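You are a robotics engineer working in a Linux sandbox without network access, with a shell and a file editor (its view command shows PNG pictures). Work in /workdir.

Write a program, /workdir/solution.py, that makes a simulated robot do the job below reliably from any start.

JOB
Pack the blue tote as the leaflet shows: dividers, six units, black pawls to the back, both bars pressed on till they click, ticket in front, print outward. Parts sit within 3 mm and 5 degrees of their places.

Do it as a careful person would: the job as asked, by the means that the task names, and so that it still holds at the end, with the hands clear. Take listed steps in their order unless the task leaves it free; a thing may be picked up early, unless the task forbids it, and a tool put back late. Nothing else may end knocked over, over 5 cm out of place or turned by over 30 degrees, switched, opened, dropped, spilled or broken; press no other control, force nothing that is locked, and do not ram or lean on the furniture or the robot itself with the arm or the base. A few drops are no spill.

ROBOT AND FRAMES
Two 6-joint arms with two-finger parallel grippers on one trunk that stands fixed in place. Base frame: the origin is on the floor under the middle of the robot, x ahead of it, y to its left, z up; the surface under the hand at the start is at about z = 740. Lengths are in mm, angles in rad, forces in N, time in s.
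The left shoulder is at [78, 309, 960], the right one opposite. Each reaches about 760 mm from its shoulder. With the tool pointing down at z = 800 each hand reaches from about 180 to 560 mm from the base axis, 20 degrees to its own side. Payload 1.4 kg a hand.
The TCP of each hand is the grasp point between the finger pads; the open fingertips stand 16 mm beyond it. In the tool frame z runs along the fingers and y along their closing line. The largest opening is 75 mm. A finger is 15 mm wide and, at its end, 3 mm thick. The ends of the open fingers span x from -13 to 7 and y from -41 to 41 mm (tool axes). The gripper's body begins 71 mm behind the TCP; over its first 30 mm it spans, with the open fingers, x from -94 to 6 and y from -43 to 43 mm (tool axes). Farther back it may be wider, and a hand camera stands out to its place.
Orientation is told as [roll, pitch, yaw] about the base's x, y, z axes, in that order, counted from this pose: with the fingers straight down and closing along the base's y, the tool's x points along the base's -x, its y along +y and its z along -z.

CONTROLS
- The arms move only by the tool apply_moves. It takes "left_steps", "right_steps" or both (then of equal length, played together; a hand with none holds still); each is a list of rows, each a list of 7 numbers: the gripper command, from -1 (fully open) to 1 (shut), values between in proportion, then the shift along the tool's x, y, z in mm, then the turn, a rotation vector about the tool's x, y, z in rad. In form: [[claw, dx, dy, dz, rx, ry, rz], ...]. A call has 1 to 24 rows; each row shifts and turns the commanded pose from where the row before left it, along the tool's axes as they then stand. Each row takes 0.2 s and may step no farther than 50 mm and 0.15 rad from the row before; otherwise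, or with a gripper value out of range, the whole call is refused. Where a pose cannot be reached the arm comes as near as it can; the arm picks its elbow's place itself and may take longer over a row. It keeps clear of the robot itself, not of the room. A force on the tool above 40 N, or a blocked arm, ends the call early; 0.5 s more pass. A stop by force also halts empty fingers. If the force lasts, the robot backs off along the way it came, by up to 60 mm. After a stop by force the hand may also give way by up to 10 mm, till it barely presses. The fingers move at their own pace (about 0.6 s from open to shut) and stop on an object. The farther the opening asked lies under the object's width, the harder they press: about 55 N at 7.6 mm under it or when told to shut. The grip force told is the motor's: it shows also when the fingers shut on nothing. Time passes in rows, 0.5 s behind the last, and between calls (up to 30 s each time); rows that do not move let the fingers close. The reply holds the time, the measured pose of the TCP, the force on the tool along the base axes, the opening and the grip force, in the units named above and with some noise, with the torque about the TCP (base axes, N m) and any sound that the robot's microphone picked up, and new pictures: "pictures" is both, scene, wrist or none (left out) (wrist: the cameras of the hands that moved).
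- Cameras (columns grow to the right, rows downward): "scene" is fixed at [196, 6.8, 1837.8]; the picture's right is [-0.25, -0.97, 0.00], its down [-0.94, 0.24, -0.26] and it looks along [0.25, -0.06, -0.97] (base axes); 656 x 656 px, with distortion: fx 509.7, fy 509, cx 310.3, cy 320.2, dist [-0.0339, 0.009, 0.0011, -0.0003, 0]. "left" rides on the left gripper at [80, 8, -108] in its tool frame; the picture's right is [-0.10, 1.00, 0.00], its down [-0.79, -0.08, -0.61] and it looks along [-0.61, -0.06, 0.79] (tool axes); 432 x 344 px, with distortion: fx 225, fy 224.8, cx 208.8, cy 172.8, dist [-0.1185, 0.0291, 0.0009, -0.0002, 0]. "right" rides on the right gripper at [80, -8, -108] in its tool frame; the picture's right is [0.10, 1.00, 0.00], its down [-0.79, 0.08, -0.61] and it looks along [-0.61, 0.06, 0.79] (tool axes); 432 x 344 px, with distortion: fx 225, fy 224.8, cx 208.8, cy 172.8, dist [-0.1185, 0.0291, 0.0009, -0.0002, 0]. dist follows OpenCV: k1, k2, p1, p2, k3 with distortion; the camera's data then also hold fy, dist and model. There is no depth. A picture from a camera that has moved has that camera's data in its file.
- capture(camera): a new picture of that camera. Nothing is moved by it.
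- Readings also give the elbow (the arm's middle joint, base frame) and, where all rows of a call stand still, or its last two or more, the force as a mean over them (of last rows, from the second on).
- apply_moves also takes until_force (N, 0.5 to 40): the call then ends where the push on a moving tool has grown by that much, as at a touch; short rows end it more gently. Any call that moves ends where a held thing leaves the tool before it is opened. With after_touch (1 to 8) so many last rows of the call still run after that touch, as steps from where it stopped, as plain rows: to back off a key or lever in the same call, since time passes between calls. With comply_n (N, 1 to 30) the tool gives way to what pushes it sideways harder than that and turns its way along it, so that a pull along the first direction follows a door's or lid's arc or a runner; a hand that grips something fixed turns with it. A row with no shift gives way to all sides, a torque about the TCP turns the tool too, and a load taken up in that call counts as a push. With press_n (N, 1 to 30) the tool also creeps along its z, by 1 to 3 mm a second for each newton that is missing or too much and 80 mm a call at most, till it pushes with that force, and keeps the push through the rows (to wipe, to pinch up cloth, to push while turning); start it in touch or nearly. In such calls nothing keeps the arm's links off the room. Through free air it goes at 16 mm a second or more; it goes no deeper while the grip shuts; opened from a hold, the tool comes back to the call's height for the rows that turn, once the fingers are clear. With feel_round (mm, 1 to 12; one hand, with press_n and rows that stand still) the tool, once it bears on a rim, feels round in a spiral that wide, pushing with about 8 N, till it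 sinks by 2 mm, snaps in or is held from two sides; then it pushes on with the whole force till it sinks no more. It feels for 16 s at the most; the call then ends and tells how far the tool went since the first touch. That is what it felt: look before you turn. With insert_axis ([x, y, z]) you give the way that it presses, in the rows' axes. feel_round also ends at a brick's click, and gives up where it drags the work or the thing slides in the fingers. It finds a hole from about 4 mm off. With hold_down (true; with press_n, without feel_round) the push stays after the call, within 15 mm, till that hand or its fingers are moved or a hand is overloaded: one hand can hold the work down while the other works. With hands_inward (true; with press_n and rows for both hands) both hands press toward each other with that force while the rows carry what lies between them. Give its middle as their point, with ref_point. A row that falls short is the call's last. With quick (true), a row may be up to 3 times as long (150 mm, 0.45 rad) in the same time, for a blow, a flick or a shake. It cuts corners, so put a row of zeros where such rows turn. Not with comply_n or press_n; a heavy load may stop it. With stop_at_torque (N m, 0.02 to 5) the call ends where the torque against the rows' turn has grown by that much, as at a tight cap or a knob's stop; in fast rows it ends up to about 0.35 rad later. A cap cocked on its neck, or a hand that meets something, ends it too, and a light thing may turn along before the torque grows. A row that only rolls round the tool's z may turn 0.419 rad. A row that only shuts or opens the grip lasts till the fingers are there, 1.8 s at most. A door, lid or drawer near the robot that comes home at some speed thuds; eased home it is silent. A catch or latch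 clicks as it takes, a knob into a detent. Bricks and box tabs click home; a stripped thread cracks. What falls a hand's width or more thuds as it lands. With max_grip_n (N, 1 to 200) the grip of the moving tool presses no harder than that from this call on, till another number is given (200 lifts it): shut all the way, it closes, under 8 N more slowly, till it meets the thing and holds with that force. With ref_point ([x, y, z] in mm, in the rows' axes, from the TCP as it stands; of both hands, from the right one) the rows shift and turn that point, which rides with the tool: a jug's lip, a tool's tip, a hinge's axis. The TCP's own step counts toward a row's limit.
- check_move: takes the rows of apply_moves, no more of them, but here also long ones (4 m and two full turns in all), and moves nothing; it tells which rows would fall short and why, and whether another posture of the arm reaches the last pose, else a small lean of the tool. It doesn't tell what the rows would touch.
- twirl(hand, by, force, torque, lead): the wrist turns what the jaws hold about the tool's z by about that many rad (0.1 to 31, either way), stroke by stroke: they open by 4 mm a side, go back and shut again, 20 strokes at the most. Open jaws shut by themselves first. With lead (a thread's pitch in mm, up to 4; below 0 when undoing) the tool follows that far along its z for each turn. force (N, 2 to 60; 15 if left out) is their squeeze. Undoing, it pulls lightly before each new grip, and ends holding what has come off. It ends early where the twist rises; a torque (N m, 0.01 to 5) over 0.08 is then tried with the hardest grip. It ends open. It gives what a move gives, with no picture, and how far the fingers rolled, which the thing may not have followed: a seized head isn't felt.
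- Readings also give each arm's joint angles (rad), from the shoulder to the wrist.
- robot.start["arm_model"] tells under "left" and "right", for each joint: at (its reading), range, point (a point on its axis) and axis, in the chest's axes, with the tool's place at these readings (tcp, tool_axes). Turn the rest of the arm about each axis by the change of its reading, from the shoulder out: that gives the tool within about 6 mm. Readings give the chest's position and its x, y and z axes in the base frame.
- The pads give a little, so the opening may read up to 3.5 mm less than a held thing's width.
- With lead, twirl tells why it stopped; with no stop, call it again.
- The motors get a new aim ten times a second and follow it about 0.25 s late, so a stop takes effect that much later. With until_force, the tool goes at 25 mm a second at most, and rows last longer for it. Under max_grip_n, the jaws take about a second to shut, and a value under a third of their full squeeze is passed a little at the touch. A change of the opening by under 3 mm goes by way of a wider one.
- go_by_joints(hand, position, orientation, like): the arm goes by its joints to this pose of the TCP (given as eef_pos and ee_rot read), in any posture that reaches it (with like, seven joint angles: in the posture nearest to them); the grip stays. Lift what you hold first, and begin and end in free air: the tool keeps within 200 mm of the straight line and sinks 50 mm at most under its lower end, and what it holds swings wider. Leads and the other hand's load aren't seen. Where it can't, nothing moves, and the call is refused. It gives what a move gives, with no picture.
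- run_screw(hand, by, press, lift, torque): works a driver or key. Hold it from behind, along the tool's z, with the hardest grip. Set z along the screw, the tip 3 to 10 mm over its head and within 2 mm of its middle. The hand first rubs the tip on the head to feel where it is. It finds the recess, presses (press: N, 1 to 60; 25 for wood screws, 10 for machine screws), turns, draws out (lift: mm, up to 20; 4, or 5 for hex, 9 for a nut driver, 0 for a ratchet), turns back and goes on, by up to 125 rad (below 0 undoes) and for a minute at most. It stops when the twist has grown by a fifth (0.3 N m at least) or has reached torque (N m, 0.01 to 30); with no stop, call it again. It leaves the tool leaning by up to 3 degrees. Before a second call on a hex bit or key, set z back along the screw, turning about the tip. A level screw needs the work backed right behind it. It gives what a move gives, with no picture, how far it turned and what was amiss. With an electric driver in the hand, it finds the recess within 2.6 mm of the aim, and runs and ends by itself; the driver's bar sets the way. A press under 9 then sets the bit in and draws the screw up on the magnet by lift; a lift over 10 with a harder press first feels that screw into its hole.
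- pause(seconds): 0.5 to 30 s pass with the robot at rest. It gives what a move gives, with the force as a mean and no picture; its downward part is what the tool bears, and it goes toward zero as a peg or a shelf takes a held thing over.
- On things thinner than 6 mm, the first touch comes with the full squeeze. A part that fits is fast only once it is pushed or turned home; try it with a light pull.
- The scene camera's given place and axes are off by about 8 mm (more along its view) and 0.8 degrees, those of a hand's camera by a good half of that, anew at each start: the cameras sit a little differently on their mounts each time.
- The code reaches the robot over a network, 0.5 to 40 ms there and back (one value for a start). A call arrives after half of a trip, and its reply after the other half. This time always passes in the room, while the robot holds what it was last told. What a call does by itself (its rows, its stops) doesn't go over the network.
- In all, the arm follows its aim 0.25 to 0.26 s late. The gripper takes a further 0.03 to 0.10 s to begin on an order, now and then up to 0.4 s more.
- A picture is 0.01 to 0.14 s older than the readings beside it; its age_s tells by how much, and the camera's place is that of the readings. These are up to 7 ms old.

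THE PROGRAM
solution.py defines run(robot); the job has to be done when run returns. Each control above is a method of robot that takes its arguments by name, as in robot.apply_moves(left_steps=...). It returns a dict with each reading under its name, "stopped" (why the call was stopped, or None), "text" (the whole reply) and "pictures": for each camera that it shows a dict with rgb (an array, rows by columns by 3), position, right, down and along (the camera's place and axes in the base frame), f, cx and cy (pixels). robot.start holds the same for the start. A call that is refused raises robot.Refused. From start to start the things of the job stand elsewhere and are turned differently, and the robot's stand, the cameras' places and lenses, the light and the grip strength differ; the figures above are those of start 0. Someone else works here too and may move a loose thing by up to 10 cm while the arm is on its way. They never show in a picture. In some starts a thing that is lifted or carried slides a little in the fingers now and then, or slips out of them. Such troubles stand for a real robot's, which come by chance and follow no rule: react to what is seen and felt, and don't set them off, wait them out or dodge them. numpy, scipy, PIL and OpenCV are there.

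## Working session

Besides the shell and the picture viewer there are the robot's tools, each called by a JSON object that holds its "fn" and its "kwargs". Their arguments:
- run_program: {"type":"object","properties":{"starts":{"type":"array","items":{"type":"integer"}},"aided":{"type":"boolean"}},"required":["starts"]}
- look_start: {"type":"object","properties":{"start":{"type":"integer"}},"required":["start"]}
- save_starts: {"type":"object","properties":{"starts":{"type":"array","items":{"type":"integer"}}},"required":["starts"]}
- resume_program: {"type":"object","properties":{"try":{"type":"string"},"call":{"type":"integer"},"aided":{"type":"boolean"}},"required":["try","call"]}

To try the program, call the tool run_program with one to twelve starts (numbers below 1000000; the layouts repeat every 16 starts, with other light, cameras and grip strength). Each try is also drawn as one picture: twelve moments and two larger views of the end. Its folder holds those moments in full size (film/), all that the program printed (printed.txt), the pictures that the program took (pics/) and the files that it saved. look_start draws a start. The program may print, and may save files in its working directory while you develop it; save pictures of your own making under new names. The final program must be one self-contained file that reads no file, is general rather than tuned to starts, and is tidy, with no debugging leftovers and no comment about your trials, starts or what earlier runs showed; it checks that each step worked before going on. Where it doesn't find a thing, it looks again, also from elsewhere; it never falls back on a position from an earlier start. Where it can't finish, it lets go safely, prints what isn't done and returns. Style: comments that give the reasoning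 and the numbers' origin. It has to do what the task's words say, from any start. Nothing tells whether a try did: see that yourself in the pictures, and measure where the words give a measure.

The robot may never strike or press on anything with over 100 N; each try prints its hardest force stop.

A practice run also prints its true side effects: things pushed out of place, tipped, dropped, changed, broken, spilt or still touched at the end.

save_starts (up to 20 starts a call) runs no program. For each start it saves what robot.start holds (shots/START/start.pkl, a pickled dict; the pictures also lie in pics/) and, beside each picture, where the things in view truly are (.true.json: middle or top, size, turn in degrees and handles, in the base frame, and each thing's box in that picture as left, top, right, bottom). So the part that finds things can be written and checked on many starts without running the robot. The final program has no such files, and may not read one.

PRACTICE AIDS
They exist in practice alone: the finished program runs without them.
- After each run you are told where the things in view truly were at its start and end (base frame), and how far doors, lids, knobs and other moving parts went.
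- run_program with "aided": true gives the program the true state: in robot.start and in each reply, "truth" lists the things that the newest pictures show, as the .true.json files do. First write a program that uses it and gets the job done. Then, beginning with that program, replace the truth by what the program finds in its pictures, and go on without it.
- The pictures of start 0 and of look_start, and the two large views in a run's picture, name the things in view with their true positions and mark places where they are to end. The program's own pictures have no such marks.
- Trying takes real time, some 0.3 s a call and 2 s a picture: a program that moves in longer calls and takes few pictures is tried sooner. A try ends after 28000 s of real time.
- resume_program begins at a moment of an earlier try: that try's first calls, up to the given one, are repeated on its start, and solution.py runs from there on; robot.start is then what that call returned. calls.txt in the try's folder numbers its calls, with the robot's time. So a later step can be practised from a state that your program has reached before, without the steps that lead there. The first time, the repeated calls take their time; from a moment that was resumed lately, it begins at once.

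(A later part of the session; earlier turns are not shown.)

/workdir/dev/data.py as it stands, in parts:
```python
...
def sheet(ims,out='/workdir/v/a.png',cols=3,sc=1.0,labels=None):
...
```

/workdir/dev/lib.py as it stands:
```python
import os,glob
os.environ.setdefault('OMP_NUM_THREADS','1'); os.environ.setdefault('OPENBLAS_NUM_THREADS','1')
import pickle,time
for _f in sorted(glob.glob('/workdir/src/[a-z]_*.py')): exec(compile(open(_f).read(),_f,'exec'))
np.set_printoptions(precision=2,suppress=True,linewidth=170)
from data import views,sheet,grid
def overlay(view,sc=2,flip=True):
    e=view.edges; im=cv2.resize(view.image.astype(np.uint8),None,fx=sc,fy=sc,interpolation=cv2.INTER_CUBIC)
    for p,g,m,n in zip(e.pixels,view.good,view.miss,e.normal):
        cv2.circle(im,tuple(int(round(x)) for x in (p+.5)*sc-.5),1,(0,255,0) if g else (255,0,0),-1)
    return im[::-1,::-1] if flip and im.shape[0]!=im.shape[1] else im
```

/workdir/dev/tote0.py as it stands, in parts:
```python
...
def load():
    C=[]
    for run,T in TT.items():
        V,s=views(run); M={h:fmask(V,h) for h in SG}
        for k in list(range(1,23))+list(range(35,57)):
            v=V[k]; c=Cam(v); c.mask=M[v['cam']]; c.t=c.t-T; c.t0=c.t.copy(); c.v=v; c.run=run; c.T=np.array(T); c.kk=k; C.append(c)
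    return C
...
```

{"fn": "run_program", "kwargs": {"starts": [5,13,2], "aided": true}}

```text
start 5: the program ran to its end; ended at 259 s after 137 calls; force stops 0; side effects: none; picture: runs/007_start5/film.png
truly, at the start (base frame, mm): long divider middle [440.0, -203.0, 777.0], turned 0.0 degrees; short divider middle [475.0, -127.0, 777.0], turned 0.0 degrees; short divider middle [475.0, -165.0, 777.0], turned 0.0 degrees; finished ratchet unit middle [338.0, 292.0, 767.0], turned 2.0 degrees; finished ratchet unit middle [342.0, 397.0, 767.0], turned -7.0 degrees; finished ratchet unit middle [461.0, 279.0, 767.0], turned -160.0 degrees; finished ratchet unit middle [459.0, 390.0, 767.0], turned 1.0 degrees; finished ratchet unit middle [587.0, 287.0, 767.0], turned 0.0 degrees; finished ratchet unit middle [686.0, 387.0, 767.0], turned 171.0 degrees; lot ticket middle [328.0, -148.0, 789.0], turned -90.0 degrees; yellow stacking bar middle [440.0, -241.0, 753.0], turned -90.0 degrees; yellow stacking bar middle [440.0, -281.0, 753.0], turned -90.0 degrees; blue tote middle [452.0, 65.0, 772.0], turned -90.0 degrees; jack board middle [304.0, -667.0, 755.0], turned -90.0 degrees; jack board middle [370.0, -667.0, 755.0], turned -90.0 degrees; jack board middle [436.0, -667.0, 755.0], turned -90.0 degrees
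truly, at the end (base frame, mm): long divider middle [440.0, -203.0, 777.0], turned 0.0 degrees; short divider middle [475.0, -127.0, 777.0], turned 0.0 degrees; short divider middle [475.0, -165.0, 777.0], turned 0.0 degrees; finished ratchet unit middle [338.0, 292.0, 767.0], turned 2.0 degrees; finished ratchet unit middle [342.0, 397.0, 767.0], turned -7.0 degrees; finished ratchet unit middle [461.0, 279.0, 767.0], turned -160.0 degrees; finished ratchet unit middle [459.0, 390.0, 767.0], turned 1.0 degrees; finished ratchet unit middle [587.0, 287.0, 767.0], turned 0.0 degrees; finished ratchet unit middle [686.0, 387.0, 767.0], turned 171.0 degrees; lot ticket middle [328.0, -148.0, 789.0], turned -90.0 degrees; yellow stacking bar middle [440.0, -241.0, 753.0], turned -90.0 degrees; yellow stacking bar middle [440.0, -281.0, 753.0], turned -90.0 degrees; folded blue t-shirt middle [318.0, 653.0, 769.0], turned -89.0 degrees; folded blue t-shirt middle [325.0, 656.0, 749.0], turned -91.0 degrees; jack board middle [304.0, -667.0, 755.0], turned -90.0 degrees; jack board middle [370.0, -667.0, 755.0], turned -90.0 degrees
skip right [np.float64(442.0), np.float64(5.0), 910] -50 20 [0.71 1.   0.6  1.54 1.92 1.58]
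skip right [np.float64(582.0), np.float64(-150.0), 855] 0 15 [0.28 1.3  0.19 1.35 1.64 0.27]
skip right [np.float64(582.0), np.float64(-120.0), 865] 0 15 [0.33 1.29 0.1  1.36 1.66 0.32]
skip left [342. 407. 847.] -90 30 [-0.49  0.38  1.93  1.1   1.12 -2.13]
skip left [342. 407. 847.] -130 -15 [-0.18 -0.01  2.49  0.46  1.74 -2.47]
skip right [400, -90, 950] -90 0 [0.45 0.41 1.44 1.29 1.57 2.02]
skip right [400, -90, 950] -90 0 [0.45 0.41 1.44 1.29 1.57 2.02]
skip right [ 422. -165.  875.] -90 25 [0.43 0.59 1.47 1.27 1.97 2.04]
skip right [ 472. -215.  880.] 0 -15 [0.17 1.3  0.19 1.86 1.53 0.16]

start 13: the program ran to its end; ended at 264 s after 141 calls; force stops 0; side effects: none; picture: runs/007_start13/film.png
truly, at the start (base frame, mm): long divider middle [390.0, -153.0, 777.0], turned 0.0 degrees; short divider middle [425.0, -77.0, 777.0], turned 0.0 degrees; short divider middle [411.0, -123.0, 777.0], turned 1.0 degrees; finished ratchet unit middle [306.0, 329.0, 767.0], turned 0.0 degrees; finished ratchet unit middle [283.0, 432.0, 767.0], turned -17.0 degrees; finished ratchet unit middle [427.0, 333.0, 767.0], turned 175.0 degrees; finished ratchet unit middle [416.0, 446.0, 767.0], turned 18.0 degrees; finished ratchet unit middle [548.0, 342.0, 767.0], turned 6.0 degrees; finished ratchet unit middle [550.0, 449.0, 767.0], turned 166.0 degrees; lot ticket middle [278.0, -98.0, 789.0], turned -90.0 degrees; yellow stacking bar middle [390.0, -191.0, 753.0], turned -90.0 degrees; yellow stacking bar middle [390.0, -231.0, 753.0], turned -90.0 degrees; folded blue t-shirt middle [269.0, 703.0, 769.0], turned -89.0 degrees; blue tote middle [402.0, 115.0, 772.0], turned -90.0 degrees; folded blue t-shirt middle [276.0, 706.0, 749.0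], turned -91.0 degrees; leaflet middle [642.0, 75.0, 873.0], turned -90.0 degrees
truly, at the end (base frame, mm): long divider middle [390.0, -153.0, 777.0], turned 0.0 degrees; short divider middle [425.0, -77.0, 777.0], turned 0.0 degrees; short divider middle [411.0, -123.0, 777.0], turned 1.0 degrees; finished ratchet unit middle [306.0, 329.0, 767.0], turned 0.0 degrees; finished ratchet unit middle [283.0, 432.0, 767.0], turned -17.0 degrees; finished ratchet unit middle [427.0, 333.0, 767.0], turned 175.0 degrees; finished ratchet unit middle [416.0, 446.0, 767.0], turned 18.0 degrees; finished ratchet unit middle [548.0, 342.0, 767.0], turned 6.0 degrees; finished ratchet unit middle [550.0, 449.0, 767.0], turned 166.0 degrees; lot ticket middle [278.0, -98.0, 789.0], turned -90.0 degrees; yellow stacking bar middle [390.0, -191.0, 753.0], turned -90.0 degrees; yellow stacking bar middle [390.0, -231.0, 753.0], turned -90.0 degrees; jack board middle [320.0, -617.0, 755.0], turned -90.0 degrees; jack board middle [254.0, -617.0, 755.0], turned -90.0 degrees; jack board middle [386.0, -617.0, 755.0], turned -90.0 degrees; jack board middle [320.0, -677.0, 755.0], turned -90.0 degrees
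stop out of reach
stop out of reach
skip right [np.float64(392.0), np.float64(55.0), 910] -50 20 [0.85 1.04 0.53 1.63 1.92 1.73]
skip left [283. 442. 847.] -90 30 [-0.7   0.31  2.04  1.15  1.18 -2.34]
skip left [283. 442. 847.] -130 -15 [-0.43 -0.21  2.66  0.46  1.68 -2.71]
skip left [306. 339. 847.] -130 -15 [ 0.14 -0.15  2.6   0.54  1.79 -2.15]
skip right [400, -90, 950] -90 0 [0.45 0.41 1.44 1.29 1.57 2.02]
skip right [400, -90, 950] -90 0 [0.45 0.41 1.44 1.29 1.57 2.02]
skip right [ 372. -115.  875.] -90 25 [0.6  0.54 1.55 1.31 1.93 2.22]
skip right [ 422. -165.  880.] 0 -15 [0.29 0.95 0.92 1.53 1.5  0.28]

start 2: the program crashed; ended at 21 s after 10 calls; force stops 0; side effects: none; picture: runs/007_start2/film.png
truly, at the start (base frame, mm): long divider middle [440.0, -303.0, 777.0], turned 0.0 degrees; short divider middle [475.0, -227.0, 777.0], turned 0.0 degrees; short divider middle [475.0, -250.0, 777.0], turned -1.0 degrees; finished ratchet unit middle [341.0, 177.0, 767.0], turned -12.0 degrees; finished ratchet unit middle [354.0, 287.0, 767.0], turned -1.0 degrees; finished ratchet unit middle [470.0, 197.0, 767.0], turned -179.0 degrees; finished ratchet unit middle [472.0, 302.0, 767.0], turned -4.0 degrees; finished ratchet unit middle [604.0, 193.0, 767.0], turned -3.0 degrees; finished ratchet unit middle [605.0, 304.0, 767.0], turned 168.0 degrees; lot ticket middle [328.0, -248.0, 789.0], turned -90.0 degrees; yellow stacking bar middle [440.0, -341.0, 753.0], turned -90.0 degrees; yellow stacking bar middle [440.0, -381.0, 753.0], turned -90.0 degrees; blue tote middle [452.0, -35.0, 772.0], turned -90.0 degrees; leaflet middle [697.0, -107.0, 873.0], turned -89.0 degrees; folded blue t-shirt middle [319.0, 553.0, 769.0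], turned -89.0 degrees
truly, at the end (base frame, mm): long divider middle [440.0, -303.0, 777.0], turned 0.0 degrees; short divider middle [475.0, -227.0, 777.0], turned 0.0 degrees; short divider middle [475.0, -250.0, 777.0], turned -1.0 degrees; finished ratchet unit middle [341.0, 177.0, 767.0], turned -12.0 degrees; finished ratchet unit middle [354.0, 287.0, 767.0], turned -1.0 degrees; finished ratchet unit middle [470.0, 197.0, 767.0], turned -179.0 degrees; finished ratchet unit middle [472.0, 302.0, 767.0], turned -4.0 degrees; finished ratchet unit middle [604.0, 193.0, 767.0], turned -3.0 degrees; finished ratchet unit middle [605.0, 304.0, 767.0], turned 168.0 degrees; lot ticket middle [328.0, -248.0, 789.0], turned -90.0 degrees; yellow stacking bar middle [440.0, -341.0, 753.0], turned -90.0 degrees; yellow stacking bar middle [440.0, -381.0, 753.0], turned -90.0 degrees; blue tote middle [452.0, -35.0, 772.0], turned -90.0 degrees; leaflet middle [697.0, -107.0, 873.0], turned -89.0 degrees
Traceback (most recent call last):
  File "solution.py", line 764, in run
    try: go(robot)
         ~~^^^^^^^
  File "solution.py", line 783, in go
    if to(a,p,yaw,lean): pic('tote',a)
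       ~~^^^^^^^^^^^^^^
  File "solution.py", line 774, in to
    s=a.follow(a.joint_path(q));
  File "solution.py", line 706, in follow
    return self.send(self.led(path), **options)
           ~~~~~~~~~^^^^^^^^^^^^^^^^^^^^^^^^^^^
  File "solution.py", line 683, in send
    self.rehome()
    ~~~~~~~~~~~^^
  File "solution.py", line 691, in rehome
    self.rig.call("go_by_joints", hand=self.name, position=self.command[:3, 3].tolist(),
    ~~~~~~~~~~~~~^^^^^^^^^^^^^^^^^^^^^^^^^^^^^^^^^^^^^^^^^^^^^^^^^^^^^^^^^^^^^^^^^^^^^^^
  File "solution.py", line 743, in call
    reply = getattr(self.robot, control)(**arguments)
  File "solution.py", line 756, in f
    r=getattr(s._r,n)(**k); s.log.append((n,k,r)); return r
Refused: it found no way there; nothing moved
```

```bash
cd /workdir/dev; cat > t.py <<'E'
from lib import *
for run in ('007_start2','007_start13','007_start5'):
    L=pickle.load(open(f'../runs/{run}/log.pkl','rb'))
    print(run,L[0][2]['left_eef_pos'],L[0][2]['right_eef_pos'])
    for n,k,r in L:
        if r and n!='capture':
            ex=[x for x in r['text'].split('\n') if x and not x.startswith(('left_','right_','chest','clock'))]
            if ex and n!='start': print(n,r['clock'],r['left_eef_pos'],r['right_eef_pos'],ex)
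    E=np.array([k['got']-k['goal'] for n,k,r in L if n=='note' and k['tag']=='arrive'])*1e3
    print(np.median(E,0),np.percentile(abs(E),[50,80,95],axis=0))
E
python t.py
```

```text
007_start2 [302.5, 138.5, 968.5] [311.2, -117.0, 966.6]
apply_moves 2.8 [299.0, 300.6, 1000.9] [311.2, -116.9, 966.6] ["left joints allow a turn about the tool's z of: [2.094, -2.094]"]
apply_moves 7.1 [435.5, 1.1, 901.8] [311.2, -116.9, 966.6] ["left joints allow a turn about the tool's z of: [0.175, -1.396]"]
apply_moves 11.5 [431.4, 6.9, 895.3] [311.2, -116.9, 966.6] ["left joints allow a turn about the tool's z of: [0.524, -2.443]"]
apply_moves 17.0 [432.1, 20.1, 910.2] [311.2, -116.9, 966.6] ["left joints allow a turn about the tool's z of: [0.175, -0.698]"]
apply_moves 19.4 [440.3, 24.6, 914.7] [313.2, -120.4, 966.0] ["left joints allow a turn about the tool's z of: [0.349, -0.524]"]
apply_moves 21.0 [432.3, 11.6, 908.9] [313.2, -120.3, 966.0] ['left hand out of reach, approached as far as the arm can: row 5 (row 5: the arm would meet the other arm; short by 7.0 mm and 0.105 rad)', "left joints allow a turn about the tool's z of: [0.0, -0.349]"]
[-1.46 -2.63  2.88 -1.08 -1.07 -0.95] [[ 2.87  9.11  4.81  3.77  1.97  1.56]
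 [ 3.34 10.74  9.69  6.08  4.28  2.5 ]
 [ 3.48 11.17 14.44  7.34  6.6   2.65]]
007_start13 [187.6, 515.5, 964.2] [269.4, -11.7, 968.3]
apply_moves 4.0 [298.4, 300.1, 1001.9] [269.2, -11.5, 968.4] ["left joints allow a turn about the tool's z of: [2.094, -2.094]"]
apply_moves 6.7 [379.6, 156.0, 898.8] [269.2, -11.5, 968.4] ["left joints allow a turn about the tool's z of: [0.873, -1.571]"]
apply_moves 11.1 [381.9, 156.4, 900.5] [269.2, -11.5, 968.4] ["left joints allow a turn about the tool's z of: [1.396, -2.793]"]
apply_moves 16.6 [384.2, 170.6, 911.1] [269.2, -11.5, 968.4] ["left joints allow a turn about the tool's z of: [1.222, -0.873]"]
apply_moves 18.7 [390.8, 173.0, 911.7] [269.2, -11.5, 968.4] ["left joints allow a turn about the tool's z of: [1.222, -0.698]"]
apply_moves 21.1 [354.0, 147.7, 902.7] [268.5, -12.1, 968.6] ['left hand out of reach, approached as far as the arm can: row 9 (row 9: the arm would meet the other arm; short by 5.0 mm and 0.087 rad)', "left joints allow a turn about the tool's z of: [0.0, -1.222]", 'the left forearm leant on something, up to 5 N']
apply_moves 23.0 [360.1, 142.8, 902.9] [269.3, -13.2, 968.7] ['left hand out of reach, approached as far as the arm can: row 3 (row 3: the arm would meet the other arm; short by 16.0 mm and 0.052 rad)', "left joints allow a turn about the tool's z of: [0.0, -1.222]", 'the left forearm leant on something, up to 5 N']
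apply_moves 24.5 [360.8, 143.5, 902.9] [269.3, -13.2, 968.8] ["left joints allow a turn about the tool's z of: [0.0, -1.222]"]
apply_moves 26.6 [360.7, 143.3, 902.9] [269.3, -13.2, 968.8] ["left joints allow a turn about the tool's z of: [0.0, -1.222]"]
apply_moves 29.0 [360.7, 143.3, 902.9] [269.3, -13.2, 968.8] ["left joints allow a turn about the tool's z of: [0.0, -1.222]"]
apply_moves 31.0 [360.8, 143.3, 902.9] [269.3, -13.2, 968.8] ["left joints allow a turn about the tool's z of: [0.0, -1.222]"]
apply_moves 33.0 [360.8, 143.3, 902.9] [269.3, -13.2, 968.8] ["left joints allow a turn about the tool's z of: [0.0, -1.222]"]
apply_moves 35.2 [360.8, 143.3, 902.9] [269.3, -13.2, 968.8] ["left joints allow a turn about the tool's z of: [0.0, -1.222]"]
apply_moves 40.0 [300.2, 400.2, 999.7] [269.2, -13.2, 968.8] ["left joints allow a turn about the tool's z of: [1.745, -2.618]"]
apply_moves 44.0 [300.3, 400.3, 999.9] [299.7, -299.8, 1002.3] ["right joints allow a turn about the tool's z of: [2.094, -2.094]"]
apply_moves 49.1 [300.6, 400.0, 1000.1] [381.2, 74.6, 901.9] ["right joints allow a turn about the tool's z of: [1.222, -0.175]"]
apply_moves 53.5 [300.7, 400.0, 1000.1] [382.2, 73.6, 895.3] ["right joints allow a turn about the tool's z of: [2.269, -1.92]"]
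apply_moves 58.3 [300.7, 400.0, 1000.2] [342.2, 93.4, 896.2] ["right joints allow a turn about the tool's z of: [1.047, -3.142]"]
apply_moves 60.7 [300.5, 400.1, 1000.5] [411.5, 75.2, 932.8] ["right joints allow a turn about the tool's z of: [1.222, -2.967]"]
apply_moves 61.4 [300.5, 400.1, 1000.5] [411.6, 75.2, 932.9] ["right joints allow a turn about the tool's z of: [1.222, -2.967]"]
apply_moves 63.5 [300.6, 400.1, 1000.5] [411.6, 75.3, 933.0] ["right joints allow a turn about the tool's z of: [1.222, -2.967]"]
apply_moves 65.5 [300.6, 400.1, 1000.5] [411.7, 75.2, 933.0] ["right joints allow a turn about the tool's z of: [1.222, -2.967]"]
apply_moves 67.5 [300.6, 400.1, 1000.5] [411.7, 75.2, 933.0] ["right joints allow a turn about the tool's z of: [1.222, -2.967]"]
apply_moves 69.3 [300.6, 400.1, 1000.6] [411.8, 75.1, 933.0] ["right joints allow a turn about the tool's z of: [1.222, -2.967]"]
apply_moves 71.7 [300.6, 400.1, 1000.6] [411.7, 75.3, 933.0] ["right joints allow a turn about the tool's z of: [1.222, -2.967]"]
apply_moves 74.5 [300.6, 400.1, 1000.6] [475.8, -80.8, 891.8] ["right joints allow a turn about the tool's z of: [1.571, -2.618]"]
apply_moves 76.7 [300.6, 400.1, 1000.7] [535.1, -80.6, 858.0] ["right joints allow a turn about the tool's z of: [1.571, -2.443]"]
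apply_moves 78.5 [300.6, 400.1, 1000.7] [537.1, -56.4, 863.6] ["right joints allow a turn about the tool's z of: [1.571, -2.618]"]
apply_moves 80.4 [300.7, 400.1, 1000.7] [531.8, -99.9, 859.2] ["right joints allow a turn about the tool's z of: [1.571, -2.443]"]
apply_moves 82.6 [300.7, 400.1, 1000.7] [532.5, -71.5, 869.6] ["right joints allow a turn about the tool's z of: [1.571, -2.618]"]
apply_moves 85.7 [300.7, 400.1, 1000.7] [536.1, -43.2, 848.3] ["right joints allow a turn about the tool's z of: [1.571, -2.618]"]
apply_moves 87.5 [300.7, 400.1, 1000.8] [477.5, -40.8, 895.3] ["right joints allow a turn about the tool's z of: [1.396, -2.618]"]
apply_moves 91.7 [300.7, 400.1, 1000.8] [298.2, -399.2, 1003.1] ["right joints allow a turn about the tool's z of: [2.618, -1.745]"]
apply_moves 93.5 [281.4, 429.8, 916.8] [298.2, -399.2, 1003.1] ["left joints allow a turn about the tool's z of: [1.571, -2.618]"]
apply_moves 95.6 [281.3, 430.3, 841.9] [298.3, -399.3, 1003.1] ["left joints allow a turn about the tool's z of: [1.571, -2.618]"]
apply_moves 101.0 [283.6, 431.5, 844.7] [298.3, -399.3, 1003.1] ["left joints allow a turn about the tool's z of: [0.0, -4.189]"]
apply_moves 102.2 [283.0, 431.1, 844.3] [298.3, -399.5, 1003.1] ["left joints allow a turn about the tool's z of: [0.0, -4.189]"]
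apply_moves 107.6 [242.2, 428.0, 842.9] [298.3, -399.6, 1003.0] ["left joints allow a turn about the tool's z of: [1.745, -2.618]"]
apply_moves 113.0 [283.2, 430.7, 841.1] [298.3, -399.6, 1003.0] ["left joints allow a turn about the tool's z of: [3.142, -1.047]"]
apply_moves 118.4 [263.6, 431.0, 846.4] [298.3, -399.7, 1003.0] ["left joints allow a turn about the tool's z of: [1.745, -2.618]"]
apply_moves 122.0 [273.4, 432.5, 850.2] [298.3, -399.7, 1002.9] ["left joints allow a turn about the tool's z of: [1.396, -2.269]"]
apply_moves 124.9 [306.6, 328.3, 839.8] [298.4, -400.2, 1002.9] ["left joints allow a turn about the tool's z of: [2.094, -2.269]"]
apply_moves 130.3 [308.2, 327.8, 844.0] [298.4, -400.2, 1002.9] ["left joints allow a turn about the tool's z of: [0.524, -3.84]"]
apply_moves 131.1 [308.1, 327.9, 844.1] [298.4, -400.2, 1002.9] ["left joints allow a turn about the tool's z of: [0.524, -3.84]"]
apply_moves 136.5 [266.4, 324.5, 841.8] [298.4, -400.3, 1002.8] ["left joints allow a turn about the tool's z of: [2.269, -2.094]"]
apply_moves 141.6 [302.8, 326.6, 841.2] [298.4, -400.3, 1002.8] ["left joints allow a turn about the tool's z of: [3.665, -0.698]"]
apply_moves 147.0 [287.1, 328.4, 846.8] [298.4, -400.3, 1002.8] ["left joints allow a turn about the tool's z of: [1.92, -2.269]"]
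apply_moves 147.8 [287.3, 328.6, 846.7] [298.4, -400.3, 1002.8] ["left joints allow a turn about the tool's z of: [2.094, -2.269]"]
apply_moves 151.8 [296.8, 329.1, 850.8] [298.4, -400.4, 1002.7] ["left joints allow a turn about the tool's z of: [2.094, -2.443]"]
apply_moves 157.2 [301.4, 341.9, 844.4] [298.4, -400.4, 1002.7] ["left joints allow a turn about the tool's z of: [0.175, -4.014]"]
apply_moves 159.3 [305.8, 339.6, 845.0] [298.4, -400.4, 1002.7] ["left joints allow a turn about the tool's z of: [0.0, -4.189]"]
apply_moves 164.7 [326.4, 312.8, 977.0] [298.4, -400.4, 1002.7] ["left joints allow a turn about the tool's z of: [1.745, -2.443]"]
apply_moves 167.3 [330.0, 298.4, 1000.0] [298.4, -400.4, 1002.6] ["left joints allow a turn about the tool's z of: [2.094, -2.094]"]
apply_moves 172.1 [350.7, 70.7, 982.8] [298.4, -400.5, 1002.6] ["left joints allow a turn about the tool's z of: [1.571, -2.618]"]
apply_moves 176.1 [350.3, 70.3, 982.7] [400.8, -91.0, 951.9] ["right joints allow a turn about the tool's z of: [1.571, -2.618]"]
apply_moves 179.5 [350.3, 70.2, 982.7] [400.3, -91.1, 951.9] ["right joints allow a turn about the tool's z of: [2.269, -1.92]"]
apply_moves 183.1 [350.3, 70.2, 982.7] [399.8, -92.7, 948.3] ["right joints allow a turn about the tool's z of: [3.142, -1.047]"]
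apply_moves 188.5 [350.4, 70.2, 982.7] [380.8, -94.7, 949.3] ["right joints allow a turn about the tool's z of: [1.222, -2.967]"]
apply_moves 191.6 [350.4, 70.2, 982.7] [398.7, -90.1, 949.3] ["right joints allow a turn about the tool's z of: [0.698, -3.491]"]
apply_moves 192.8 [350.4, 70.2, 982.7] [398.8, -90.2, 949.3] ["right joints allow a turn about the tool's z of: [0.698, -3.491]"]
apply_moves 196.4 [350.4, 70.2, 982.6] [400.4, -91.3, 952.2] ["right joints allow a turn about the tool's z of: [1.571, -2.618]"]
apply_moves 201.8 [350.4, 70.2, 982.6] [401.5, -91.2, 948.8] ["right joints allow a turn about the tool's z of: [3.142, -1.047]"]
apply_moves 202.7 [350.4, 70.2, 982.6] [401.7, -91.4, 948.8] ["right joints allow a turn about the tool's z of: [3.142, -1.047]"]
apply_moves 203.9 [350.5, 70.2, 982.6] [401.6, -91.4, 948.8] ["right joints allow a turn about the tool's z of: [3.142, -1.047]"]
apply_moves 208.6 [300.4, 398.5, 997.9] [401.4, -91.5, 948.8] ["left joints allow a turn about the tool's z of: [1.745, -2.618]"]
apply_moves 214.1 [300.6, 398.4, 998.2] [322.2, -154.8, 877.1] ["right joints allow a turn about the tool's z of: [1.571, -2.618]"]
apply_moves 214.8 [300.6, 398.4, 998.3] [321.9, -155.1, 876.7] ["right joints allow a turn about the tool's z of: [1.571, -2.618]"]
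apply_moves 217.4 [300.7, 398.5, 998.4] [252.4, -116.0, 878.7] ["right joints allow a turn about the tool's z of: [1.222, -3.142]"]
apply_moves 222.8 [300.8, 398.7, 998.6] [356.3, -163.2, 878.4] ["right joints allow a turn about the tool's z of: [3.142, -1.047]"]
apply_moves 225.0 [300.8, 398.7, 998.7] [372.3, -165.3, 876.4] ["right joints allow a turn about the tool's z of: [3.316, -0.873]"]
apply_moves 227.8 [300.9, 398.7, 998.8] [461.1, -166.7, 876.9] ["right joints allow a turn about the tool's z of: [3.316, -0.873]"]
apply_moves 233.4 [301.0, 398.8, 999.0] [378.2, -169.7, 881.5] ["right joints allow a turn about the tool's z of: [1.745, -2.443]"]
apply_moves 238.8 [300.9, 398.7, 999.2] [371.0, -165.4, 876.9] ["right joints allow a turn about the tool's z of: [0.175, -4.014]"]
apply_moves 239.7 [301.0, 398.7, 999.3] [371.1, -165.6, 876.9] ["right joints allow a turn about the tool's z of: [0.175, -4.014]"]
apply_moves 242.1 [301.0, 398.8, 999.3] [451.8, -185.6, 876.8] ["right joints allow a turn about the tool's z of: [0.175, -4.014]"]
apply_moves 247.5 [301.0, 398.8, 999.5] [374.2, -198.9, 886.6] ["right joints allow a turn about the tool's z of: [1.745, -2.443]"]
apply_moves 252.9 [301.1, 398.9, 999.7] [371.9, -216.3, 877.5] ["right joints allow a turn about the tool's z of: [3.665, -0.524]"]
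apply_moves 254.4 [301.1, 398.9, 999.7] [373.1, -215.1, 877.9] ["right joints allow a turn about the tool's z of: [3.665, -0.524]"]
apply_moves 259.4 [301.4, 398.9, 1000.0] [262.2, -186.6, 878.4] ["right joints allow a turn about the tool's z of: [2.443, -1.92]"]
apply_moves 263.6 [301.4, 398.9, 1000.1] [299.8, -401.0, 999.7] ["right joints allow a turn about the tool's z of: [2.618, -1.745]"]
[-1.3  -4.73  2.04  0.58 -2.38  2.09] [[ 2.65  6.43  5.42  5.35  3.12  4.98]
 [ 4.53 12.56  9.86  8.42  5.28  7.71]
 [ 7.43 19.53 22.11 12.61  8.22  9.52]]
007_start5 [292.3, 159.3, 1013.5] [290.2, -418.9, 1006.3]
apply_moves 2.8 [301.7, 298.6, 1002.8] [290.1, -418.9, 1006.3] ["left joints allow a turn about the tool's z of: [2.094, -2.094]"]
apply_moves 6.3 [431.8, 104.4, 901.1] [290.1, -418.9, 1006.3] ["left joints allow a turn about the tool's z of: [2.618, -1.571]"]
apply_moves 10.6 [433.7, 105.7, 899.4] [290.1, -418.9, 1006.3] ["left joints allow a turn about the tool's z of: [1.396, -2.618]"]
apply_moves 16.0 [431.0, 120.7, 909.1] [290.1, -418.9, 1006.4] ["left joints allow a turn about the tool's z of: [3.316, -0.873]"]
apply_moves 18.3 [439.5, 123.1, 911.1] [290.1, -418.9, 1006.4] ["left joints allow a turn about the tool's z of: [3.491, -0.698]"]
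apply_moves 21.9 [392.7, 84.7, 902.3] [290.1, -418.9, 1006.4] ["left joints allow a turn about the tool's z of: [2.793, -1.396]"]
apply_moves 25.2 [460.3, 26.5, 932.0] [290.1, -418.9, 1006.4] ["left joints allow a turn about the tool's z of: [2.618, -1.396]"]
apply_moves 25.9 [460.5, 26.7, 932.1] [290.1, -418.9, 1006.4] ["left joints allow a turn about the tool's z of: [2.618, -1.396]"]
apply_moves 27.8 [460.6, 26.7, 932.2] [290.1, -418.9, 1006.4] ["left joints allow a turn about the tool's z of: [2.618, -1.396]"]
apply_moves 29.8 [460.6, 26.4, 932.4] [290.1, -418.9, 1006.4] ["left joints allow a turn about the tool's z of: [2.618, -1.396]"]
apply_moves 31.7 [460.6, 26.2, 932.5] [290.1, -418.9, 1006.4] ["left joints allow a turn about the tool's z of: [2.618, -1.396]"]
apply_moves 33.4 [460.6, 26.0, 932.7] [290.1, -418.9, 1006.4] ["left joints allow a turn about the tool's z of: [2.618, -1.396]"]
apply_moves 35.5 [460.8, 26.0, 932.8] [290.1, -418.9, 1006.4] ["left joints allow a turn about the tool's z of: [2.618, -1.396]"]
apply_moves 40.1 [299.2, 399.6, 1003.2] [290.1, -418.9, 1006.4] ["left joints allow a turn about the tool's z of: [1.745, -2.618]"]
apply_moves 42.6 [299.2, 399.6, 1003.2] [298.4, -300.4, 1002.2] ["right joints allow a turn about the tool's z of: [2.094, -2.094]"]
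apply_moves 47.7 [299.3, 399.6, 1003.3] [433.3, 24.6, 903.4] ["right joints allow a turn about the tool's z of: [1.396, -0.524]"]
apply_moves 52.0 [299.4, 399.7, 1003.3] [431.5, 22.8, 894.0] ["right joints allow a turn about the tool's z of: [2.443, -1.745]"]
apply_moves 56.8 [299.5, 399.7, 1003.3] [392.8, 44.3, 897.5] ["right joints allow a turn about the tool's z of: [1.222, -2.967]"]
apply_moves 59.3 [299.5, 399.8, 1003.3] [462.6, 26.4, 934.1] ["right joints allow a turn about the tool's z of: [1.396, -2.793]"]
apply_moves 60.0 [299.5, 399.8, 1003.3] [462.6, 26.5, 934.2] ["right joints allow a turn about the tool's z of: [1.396, -2.793]"]
apply_moves 62.0 [299.5, 399.8, 1003.3] [462.7, 26.5, 934.3] ["right joints allow a turn about the tool's z of: [1.396, -2.793]"]
apply_moves 63.9 [299.6, 399.8, 1003.3] [462.9, 26.4, 934.4] ["right joints allow a turn about the tool's z of: [1.396, -2.793]"]
apply_moves 65.8 [299.6, 399.8, 1003.3] [462.9, 26.5, 934.5] ["right joints allow a turn about the tool's z of: [1.396, -2.793]"]
apply_moves 67.7 [299.6, 399.8, 1003.3] [463.1, 26.4, 934.6] ["right joints allow a turn about the tool's z of: [1.396, -2.793]"]
apply_moves 69.9 [299.6, 399.9, 1003.3] [463.1, 26.5, 934.6] ["right joints allow a turn about the tool's z of: [1.396, -2.793]"]
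apply_moves 72.2 [299.7, 399.9, 1003.3] [524.3, -131.3, 888.7] ["right joints allow a turn about the tool's z of: [1.745, -2.443]"]
apply_moves 74.7 [299.7, 399.9, 1003.3] [588.6, -130.9, 860.3] ["right joints allow a turn about the tool's z of: [1.745, -2.443]"]
apply_moves 76.5 [299.7, 399.9, 1003.3] [589.9, -104.3, 865.7] ["right joints allow a turn about the tool's z of: [1.745, -2.443]"]
apply_moves 78.5 [299.7, 399.9, 1003.3] [586.4, -92.2, 847.8] ["right joints allow a turn about the tool's z of: [1.745, -2.443]"]
apply_moves 80.4 [299.7, 399.9, 1003.3] [530.2, -92.0, 892.6] ["right joints allow a turn about the tool's z of: [1.571, -2.443]"]
apply_moves 84.1 [299.9, 400.1, 1003.1] [300.1, -399.8, 1002.2] ["right joints allow a turn about the tool's z of: [2.618, -1.745]"]
apply_moves 86.7 [339.2, 291.4, 917.7] [300.1, -399.9, 1002.2] ["left joints allow a turn about the tool's z of: [2.094, -2.094]"]
apply_moves 88.8 [337.9, 291.1, 842.2] [300.1, -399.9, 1002.2] ["left joints allow a turn about the tool's z of: [2.094, -2.094]"]
apply_moves 94.1 [339.3, 292.4, 844.0] [300.2, -400.1, 1002.2] ["left joints allow a turn about the tool's z of: [0.524, -3.665]"]
apply_moves 94.8 [339.3, 292.1, 844.0] [300.2, -400.1, 1002.2] ["left joints allow a turn about the tool's z of: [0.524, -3.665]"]
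apply_moves 100.2 [300.2, 288.9, 844.1] [300.2, -400.2, 1002.3] ["left joints allow a turn about the tool's z of: [2.443, -1.92]"]
apply_moves 105.3 [340.9, 291.7, 844.2] [300.3, -400.3, 1002.3] ["left joints allow a turn about the tool's z of: [3.665, -0.524]"]
apply_moves 110.6 [317.8, 291.7, 848.0] [300.2, -400.1, 1002.5] ["left joints allow a turn about the tool's z of: [2.094, -2.094]"]
apply_moves 111.5 [318.0, 291.8, 848.3] [300.2, -400.1, 1002.5] ["left joints allow a turn about the tool's z of: [2.094, -2.094]"]
apply_moves 115.8 [330.0, 292.3, 850.2] [300.2, -400.2, 1002.5] ["left joints allow a turn about the tool's z of: [2.269, -2.094]"]
apply_moves 121.2 [334.4, 304.6, 844.2] [300.3, -400.3, 1002.5] ["left joints allow a turn about the tool's z of: [0.349, -3.84]"]
apply_moves 123.1 [337.1, 301.0, 846.8] [300.3, -400.3, 1002.5] ["left joints allow a turn about the tool's z of: [0.175, -4.014]"]
apply_moves 126.6 [340.7, 300.9, 849.9] [300.3, -400.3, 1002.5] ["left joints allow a turn about the tool's z of: [0.0, -4.363]"]
apply_moves 132.0 [339.7, 393.2, 840.9] [300.3, -400.4, 1002.5] ["left joints allow a turn about the tool's z of: [1.745, -2.443]"]
apply_moves 133.7 [343.9, 397.3, 843.3] [300.3, -400.4, 1002.5] ["left joints allow a turn about the tool's z of: [1.745, -2.443]"]
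apply_moves 139.0 [345.3, 399.0, 843.4] [300.3, -400.4, 1002.5] ["left joints allow a turn about the tool's z of: [0.175, -4.014]"]
apply_moves 139.9 [345.1, 399.1, 843.3] [300.3, -400.4, 1002.5] ["left joints allow a turn about the tool's z of: [0.175, -4.014]"]
apply_moves 145.3 [304.3, 397.0, 841.5] [300.3, -400.4, 1002.5] ["left joints allow a turn about the tool's z of: [1.92, -2.443]"]
apply_moves 150.6 [342.0, 396.6, 841.8] [300.3, -400.5, 1002.5] ["left joints allow a turn about the tool's z of: [3.316, -0.873]"]
apply_moves 155.9 [322.0, 396.9, 848.2] [300.4, -400.5, 1002.5] ["left joints allow a turn about the tool's z of: [1.745, -2.443]"]
apply_moves 156.7 [322.3, 396.7, 848.5] [300.4, -400.5, 1002.5] ["left joints allow a turn about the tool's z of: [1.745, -2.443]"]
apply_moves 161.0 [335.4, 397.2, 850.8] [300.4, -400.5, 1002.4] ["left joints allow a turn about the tool's z of: [1.745, -2.618]"]
apply_moves 165.3 [330.6, 300.1, 998.9] [300.4, -400.5, 1002.4] ["left joints allow a turn about the tool's z of: [2.094, -2.094]"]
apply_moves 170.1 [351.3, 70.6, 984.9] [300.4, -400.5, 1002.4] ["left joints allow a turn about the tool's z of: [1.571, -2.618]"]
apply_moves 174.0 [351.1, 70.4, 984.7] [400.0, -88.0, 951.4] ["right joints allow a turn about the tool's z of: [1.571, -2.618]"]
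apply_moves 177.5 [351.0, 70.4, 984.5] [400.6, -90.0, 952.0] ["right joints allow a turn about the tool's z of: [2.269, -1.92]"]
apply_moves 181.0 [350.9, 70.4, 984.4] [398.4, -92.2, 948.0] ["right joints allow a turn about the tool's z of: [3.142, -1.047]"]
apply_moves 186.4 [351.0, 70.4, 984.2] [381.9, -92.0, 947.7] ["right joints allow a turn about the tool's z of: [1.222, -2.967]"]
apply_moves 189.5 [350.9, 70.4, 984.1] [398.5, -88.6, 947.9] ["right joints allow a turn about the tool's z of: [0.698, -3.491]"]
apply_moves 190.6 [350.9, 70.4, 984.0] [398.5, -88.6, 947.9] ["right joints allow a turn about the tool's z of: [0.698, -3.491]"]
apply_moves 194.2 [350.9, 70.4, 983.9] [401.1, -91.4, 951.1] ["right joints allow a turn about the tool's z of: [1.571, -2.618]"]
apply_moves 199.5 [350.8, 70.4, 983.8] [400.2, -91.6, 947.5] ["right joints allow a turn about the tool's z of: [3.142, -1.047]"]
apply_moves 200.4 [350.8, 70.3, 983.8] [400.3, -91.4, 947.5] ["right joints allow a turn about the tool's z of: [3.142, -1.047]"]
apply_moves 201.5 [350.8, 70.3, 983.7] [400.4, -91.3, 947.6] ["right joints allow a turn about the tool's z of: [3.142, -1.047]"]
apply_moves 206.3 [299.6, 399.4, 998.9] [400.4, -91.1, 947.8] ["left joints allow a turn about the tool's z of: [1.745, -2.618]"]
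apply_moves 211.2 [299.9, 399.4, 999.1] [372.0, -204.7, 873.2] ["right joints allow a turn about the tool's z of: [1.745, -2.443]"]
apply_moves 214.2 [300.0, 399.5, 999.3] [302.6, -166.2, 876.6] ["right joints allow a turn about the tool's z of: [1.571, -2.793]"]
apply_moves 219.5 [300.4, 399.5, 999.6] [410.9, -214.0, 876.5] ["right joints allow a turn about the tool's z of: [3.316, -0.873]"]
apply_moves 221.4 [300.4, 399.6, 999.6] [422.3, -214.9, 874.8] ["right joints allow a turn about the tool's z of: [3.491, -0.698]"]
apply_moves 224.5 [300.5, 399.6, 999.8] [513.2, -215.1, 877.9] ["right joints allow a turn about the tool's z of: [3.491, -0.698]"]
apply_moves 229.9 [300.7, 399.7, 1000.0] [431.8, -219.4, 877.8] ["right joints allow a turn about the tool's z of: [1.92, -2.269]"]
apply_moves 235.2 [300.6, 399.5, 1000.4] [420.6, -214.8, 873.7] ["right joints allow a turn about the tool's z of: [0.349, -3.84]"]
apply_moves 236.1 [300.6, 399.5, 1000.4] [420.6, -214.8, 873.7] ["right joints allow a turn about the tool's z of: [0.349, -3.84]"]
apply_moves 238.8 [300.7, 399.5, 1000.5] [503.5, -234.6, 876.9] ["right joints allow a turn about the tool's z of: [0.349, -3.84]"]
apply_moves 244.2 [300.8, 399.6, 1000.6] [425.6, -247.2, 883.1] ["right joints allow a turn about the tool's z of: [1.92, -2.269]"]
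apply_moves 249.5 [300.9, 399.6, 1000.8] [422.2, -265.0, 874.4] ["right joints allow a turn about the tool's z of: [3.84, -0.349]"]
apply_moves 251.2 [300.9, 399.6, 1000.8] [420.5, -264.6, 872.8] ["right joints allow a turn about the tool's z of: [3.84, -0.349]"]
apply_moves 256.0 [301.0, 399.7, 1000.9] [313.5, -235.2, 875.7] ["right joints allow a turn about the tool's z of: [2.793, -1.571]"]
apply_moves 259.3 [301.0, 399.6, 1001.0] [300.0, -401.0, 1001.2] ["right joints allow a turn about the tool's z of: [2.618, -1.745]"]
[-0.64 -2.54 -1.22  1.   -1.06 -0.53] [[ 2.85  5.35  4.52  4.01  3.36  2.77]
 [ 4.35  8.56  7.69  7.59  5.28  3.97]
 [ 5.78 13.15 13.45  9.58  7.25  5.42]]
```

```bash
cd /workdir/dev; cat >> lib.py <<'E'
def shots(run):
    L=pickle.load(open(f'/workdir/runs/{run}/log.pkl','rb')); out=[]; note=None; last=L[0][2]
    for n,k,r in L:
        if n=='note': note=k
        elif n=='capture':
            p=dict(r['pictures'][k['camera']]); p.update(note); p['last']=last; out.append(p)
        else: last=r
    return out,L[0][2]
class Fake:
    def __init__(s,start): s.start=start
def up(p): return p['rgb'][::-1,::-1]
E
cat > t.py <<'E'
from lib import *
V,st=shots('007_start5')
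M=[v for v in V if v['tag']=='mutual']
sheet([up(v) for v in M[:6]],cols=3,sc=1.4)
E
python t.py
```

```text
(no output)
```

View /workdir/v/a.png

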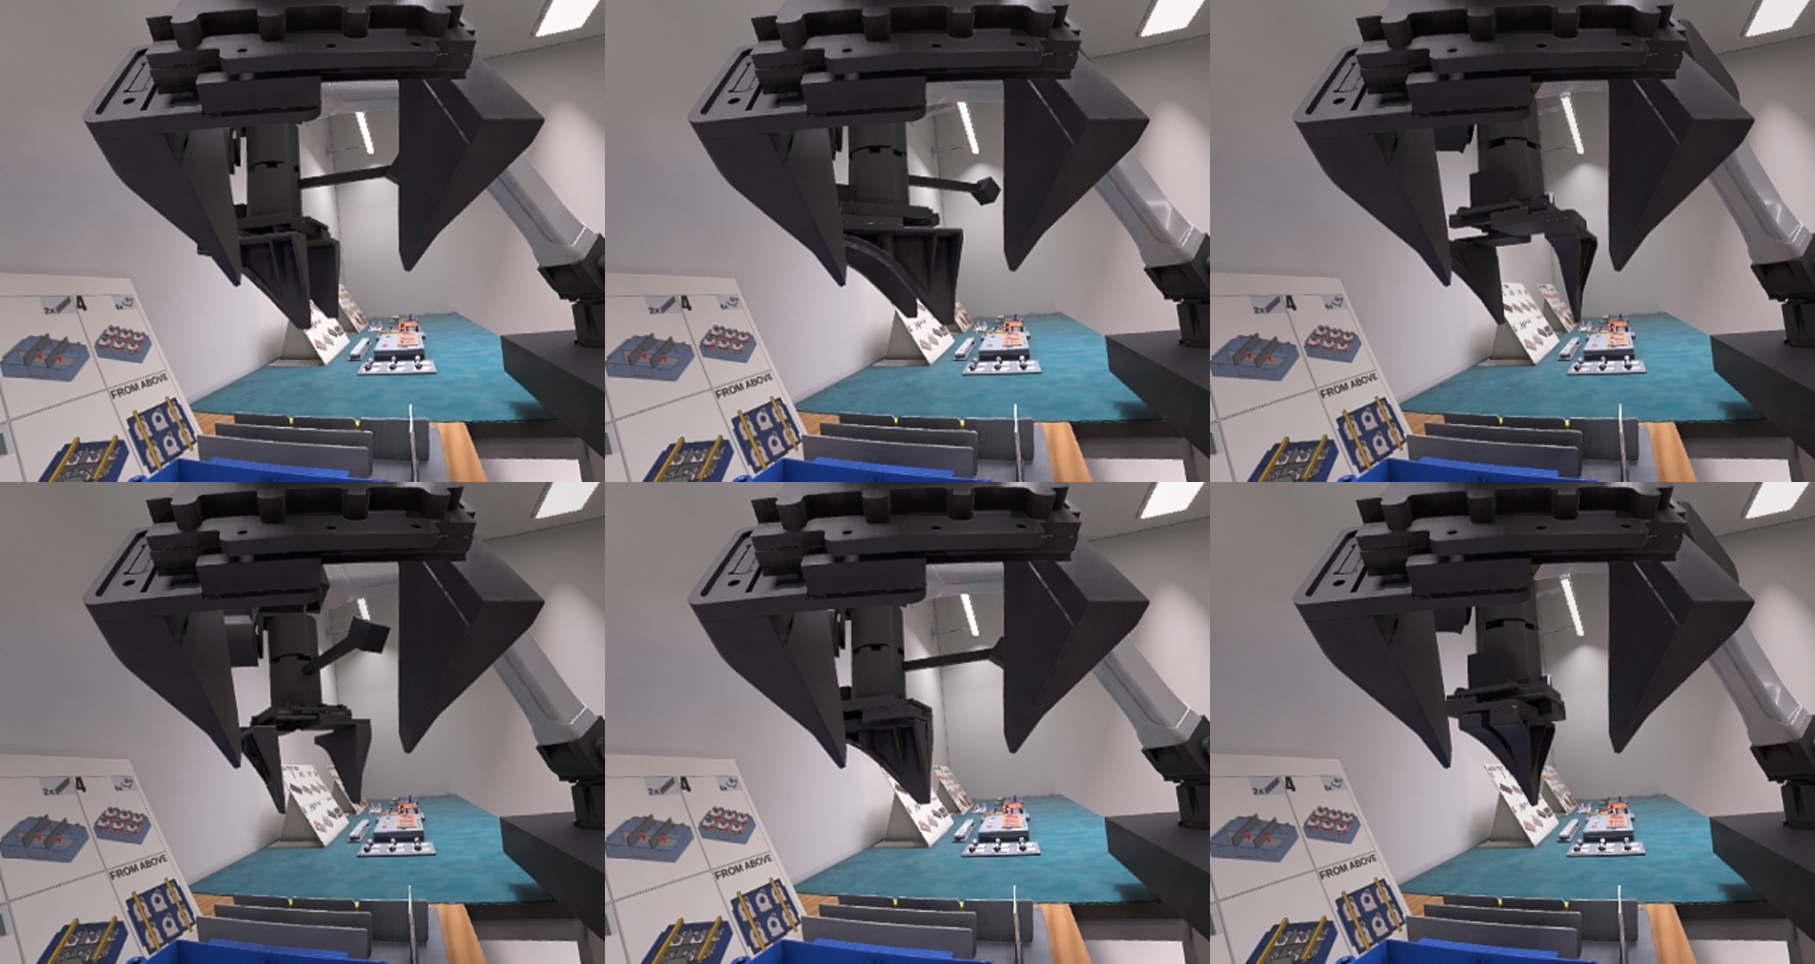

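```bash
cd /workdir/dev; cat > t.py <<'E'
from lib import *
V,st=shots('007_start5')
M=[v for v in V if v['tag']=='fingers']
print([v['state'][v['arm']][2] for v in M])
g=lambda v:(255*(up(v)[:230]/255.)**.6).astype(np.uint8)
sheet([g(M[k]) for k in (0,5,2,7,4,9)],cols=2,sc=2.1)
E
python t.py
```

```text
[75.2, 54.7, 34.7, 14.9, 0.0, 75.0, 54.9, 35.2, 15.1, 0.0]
```

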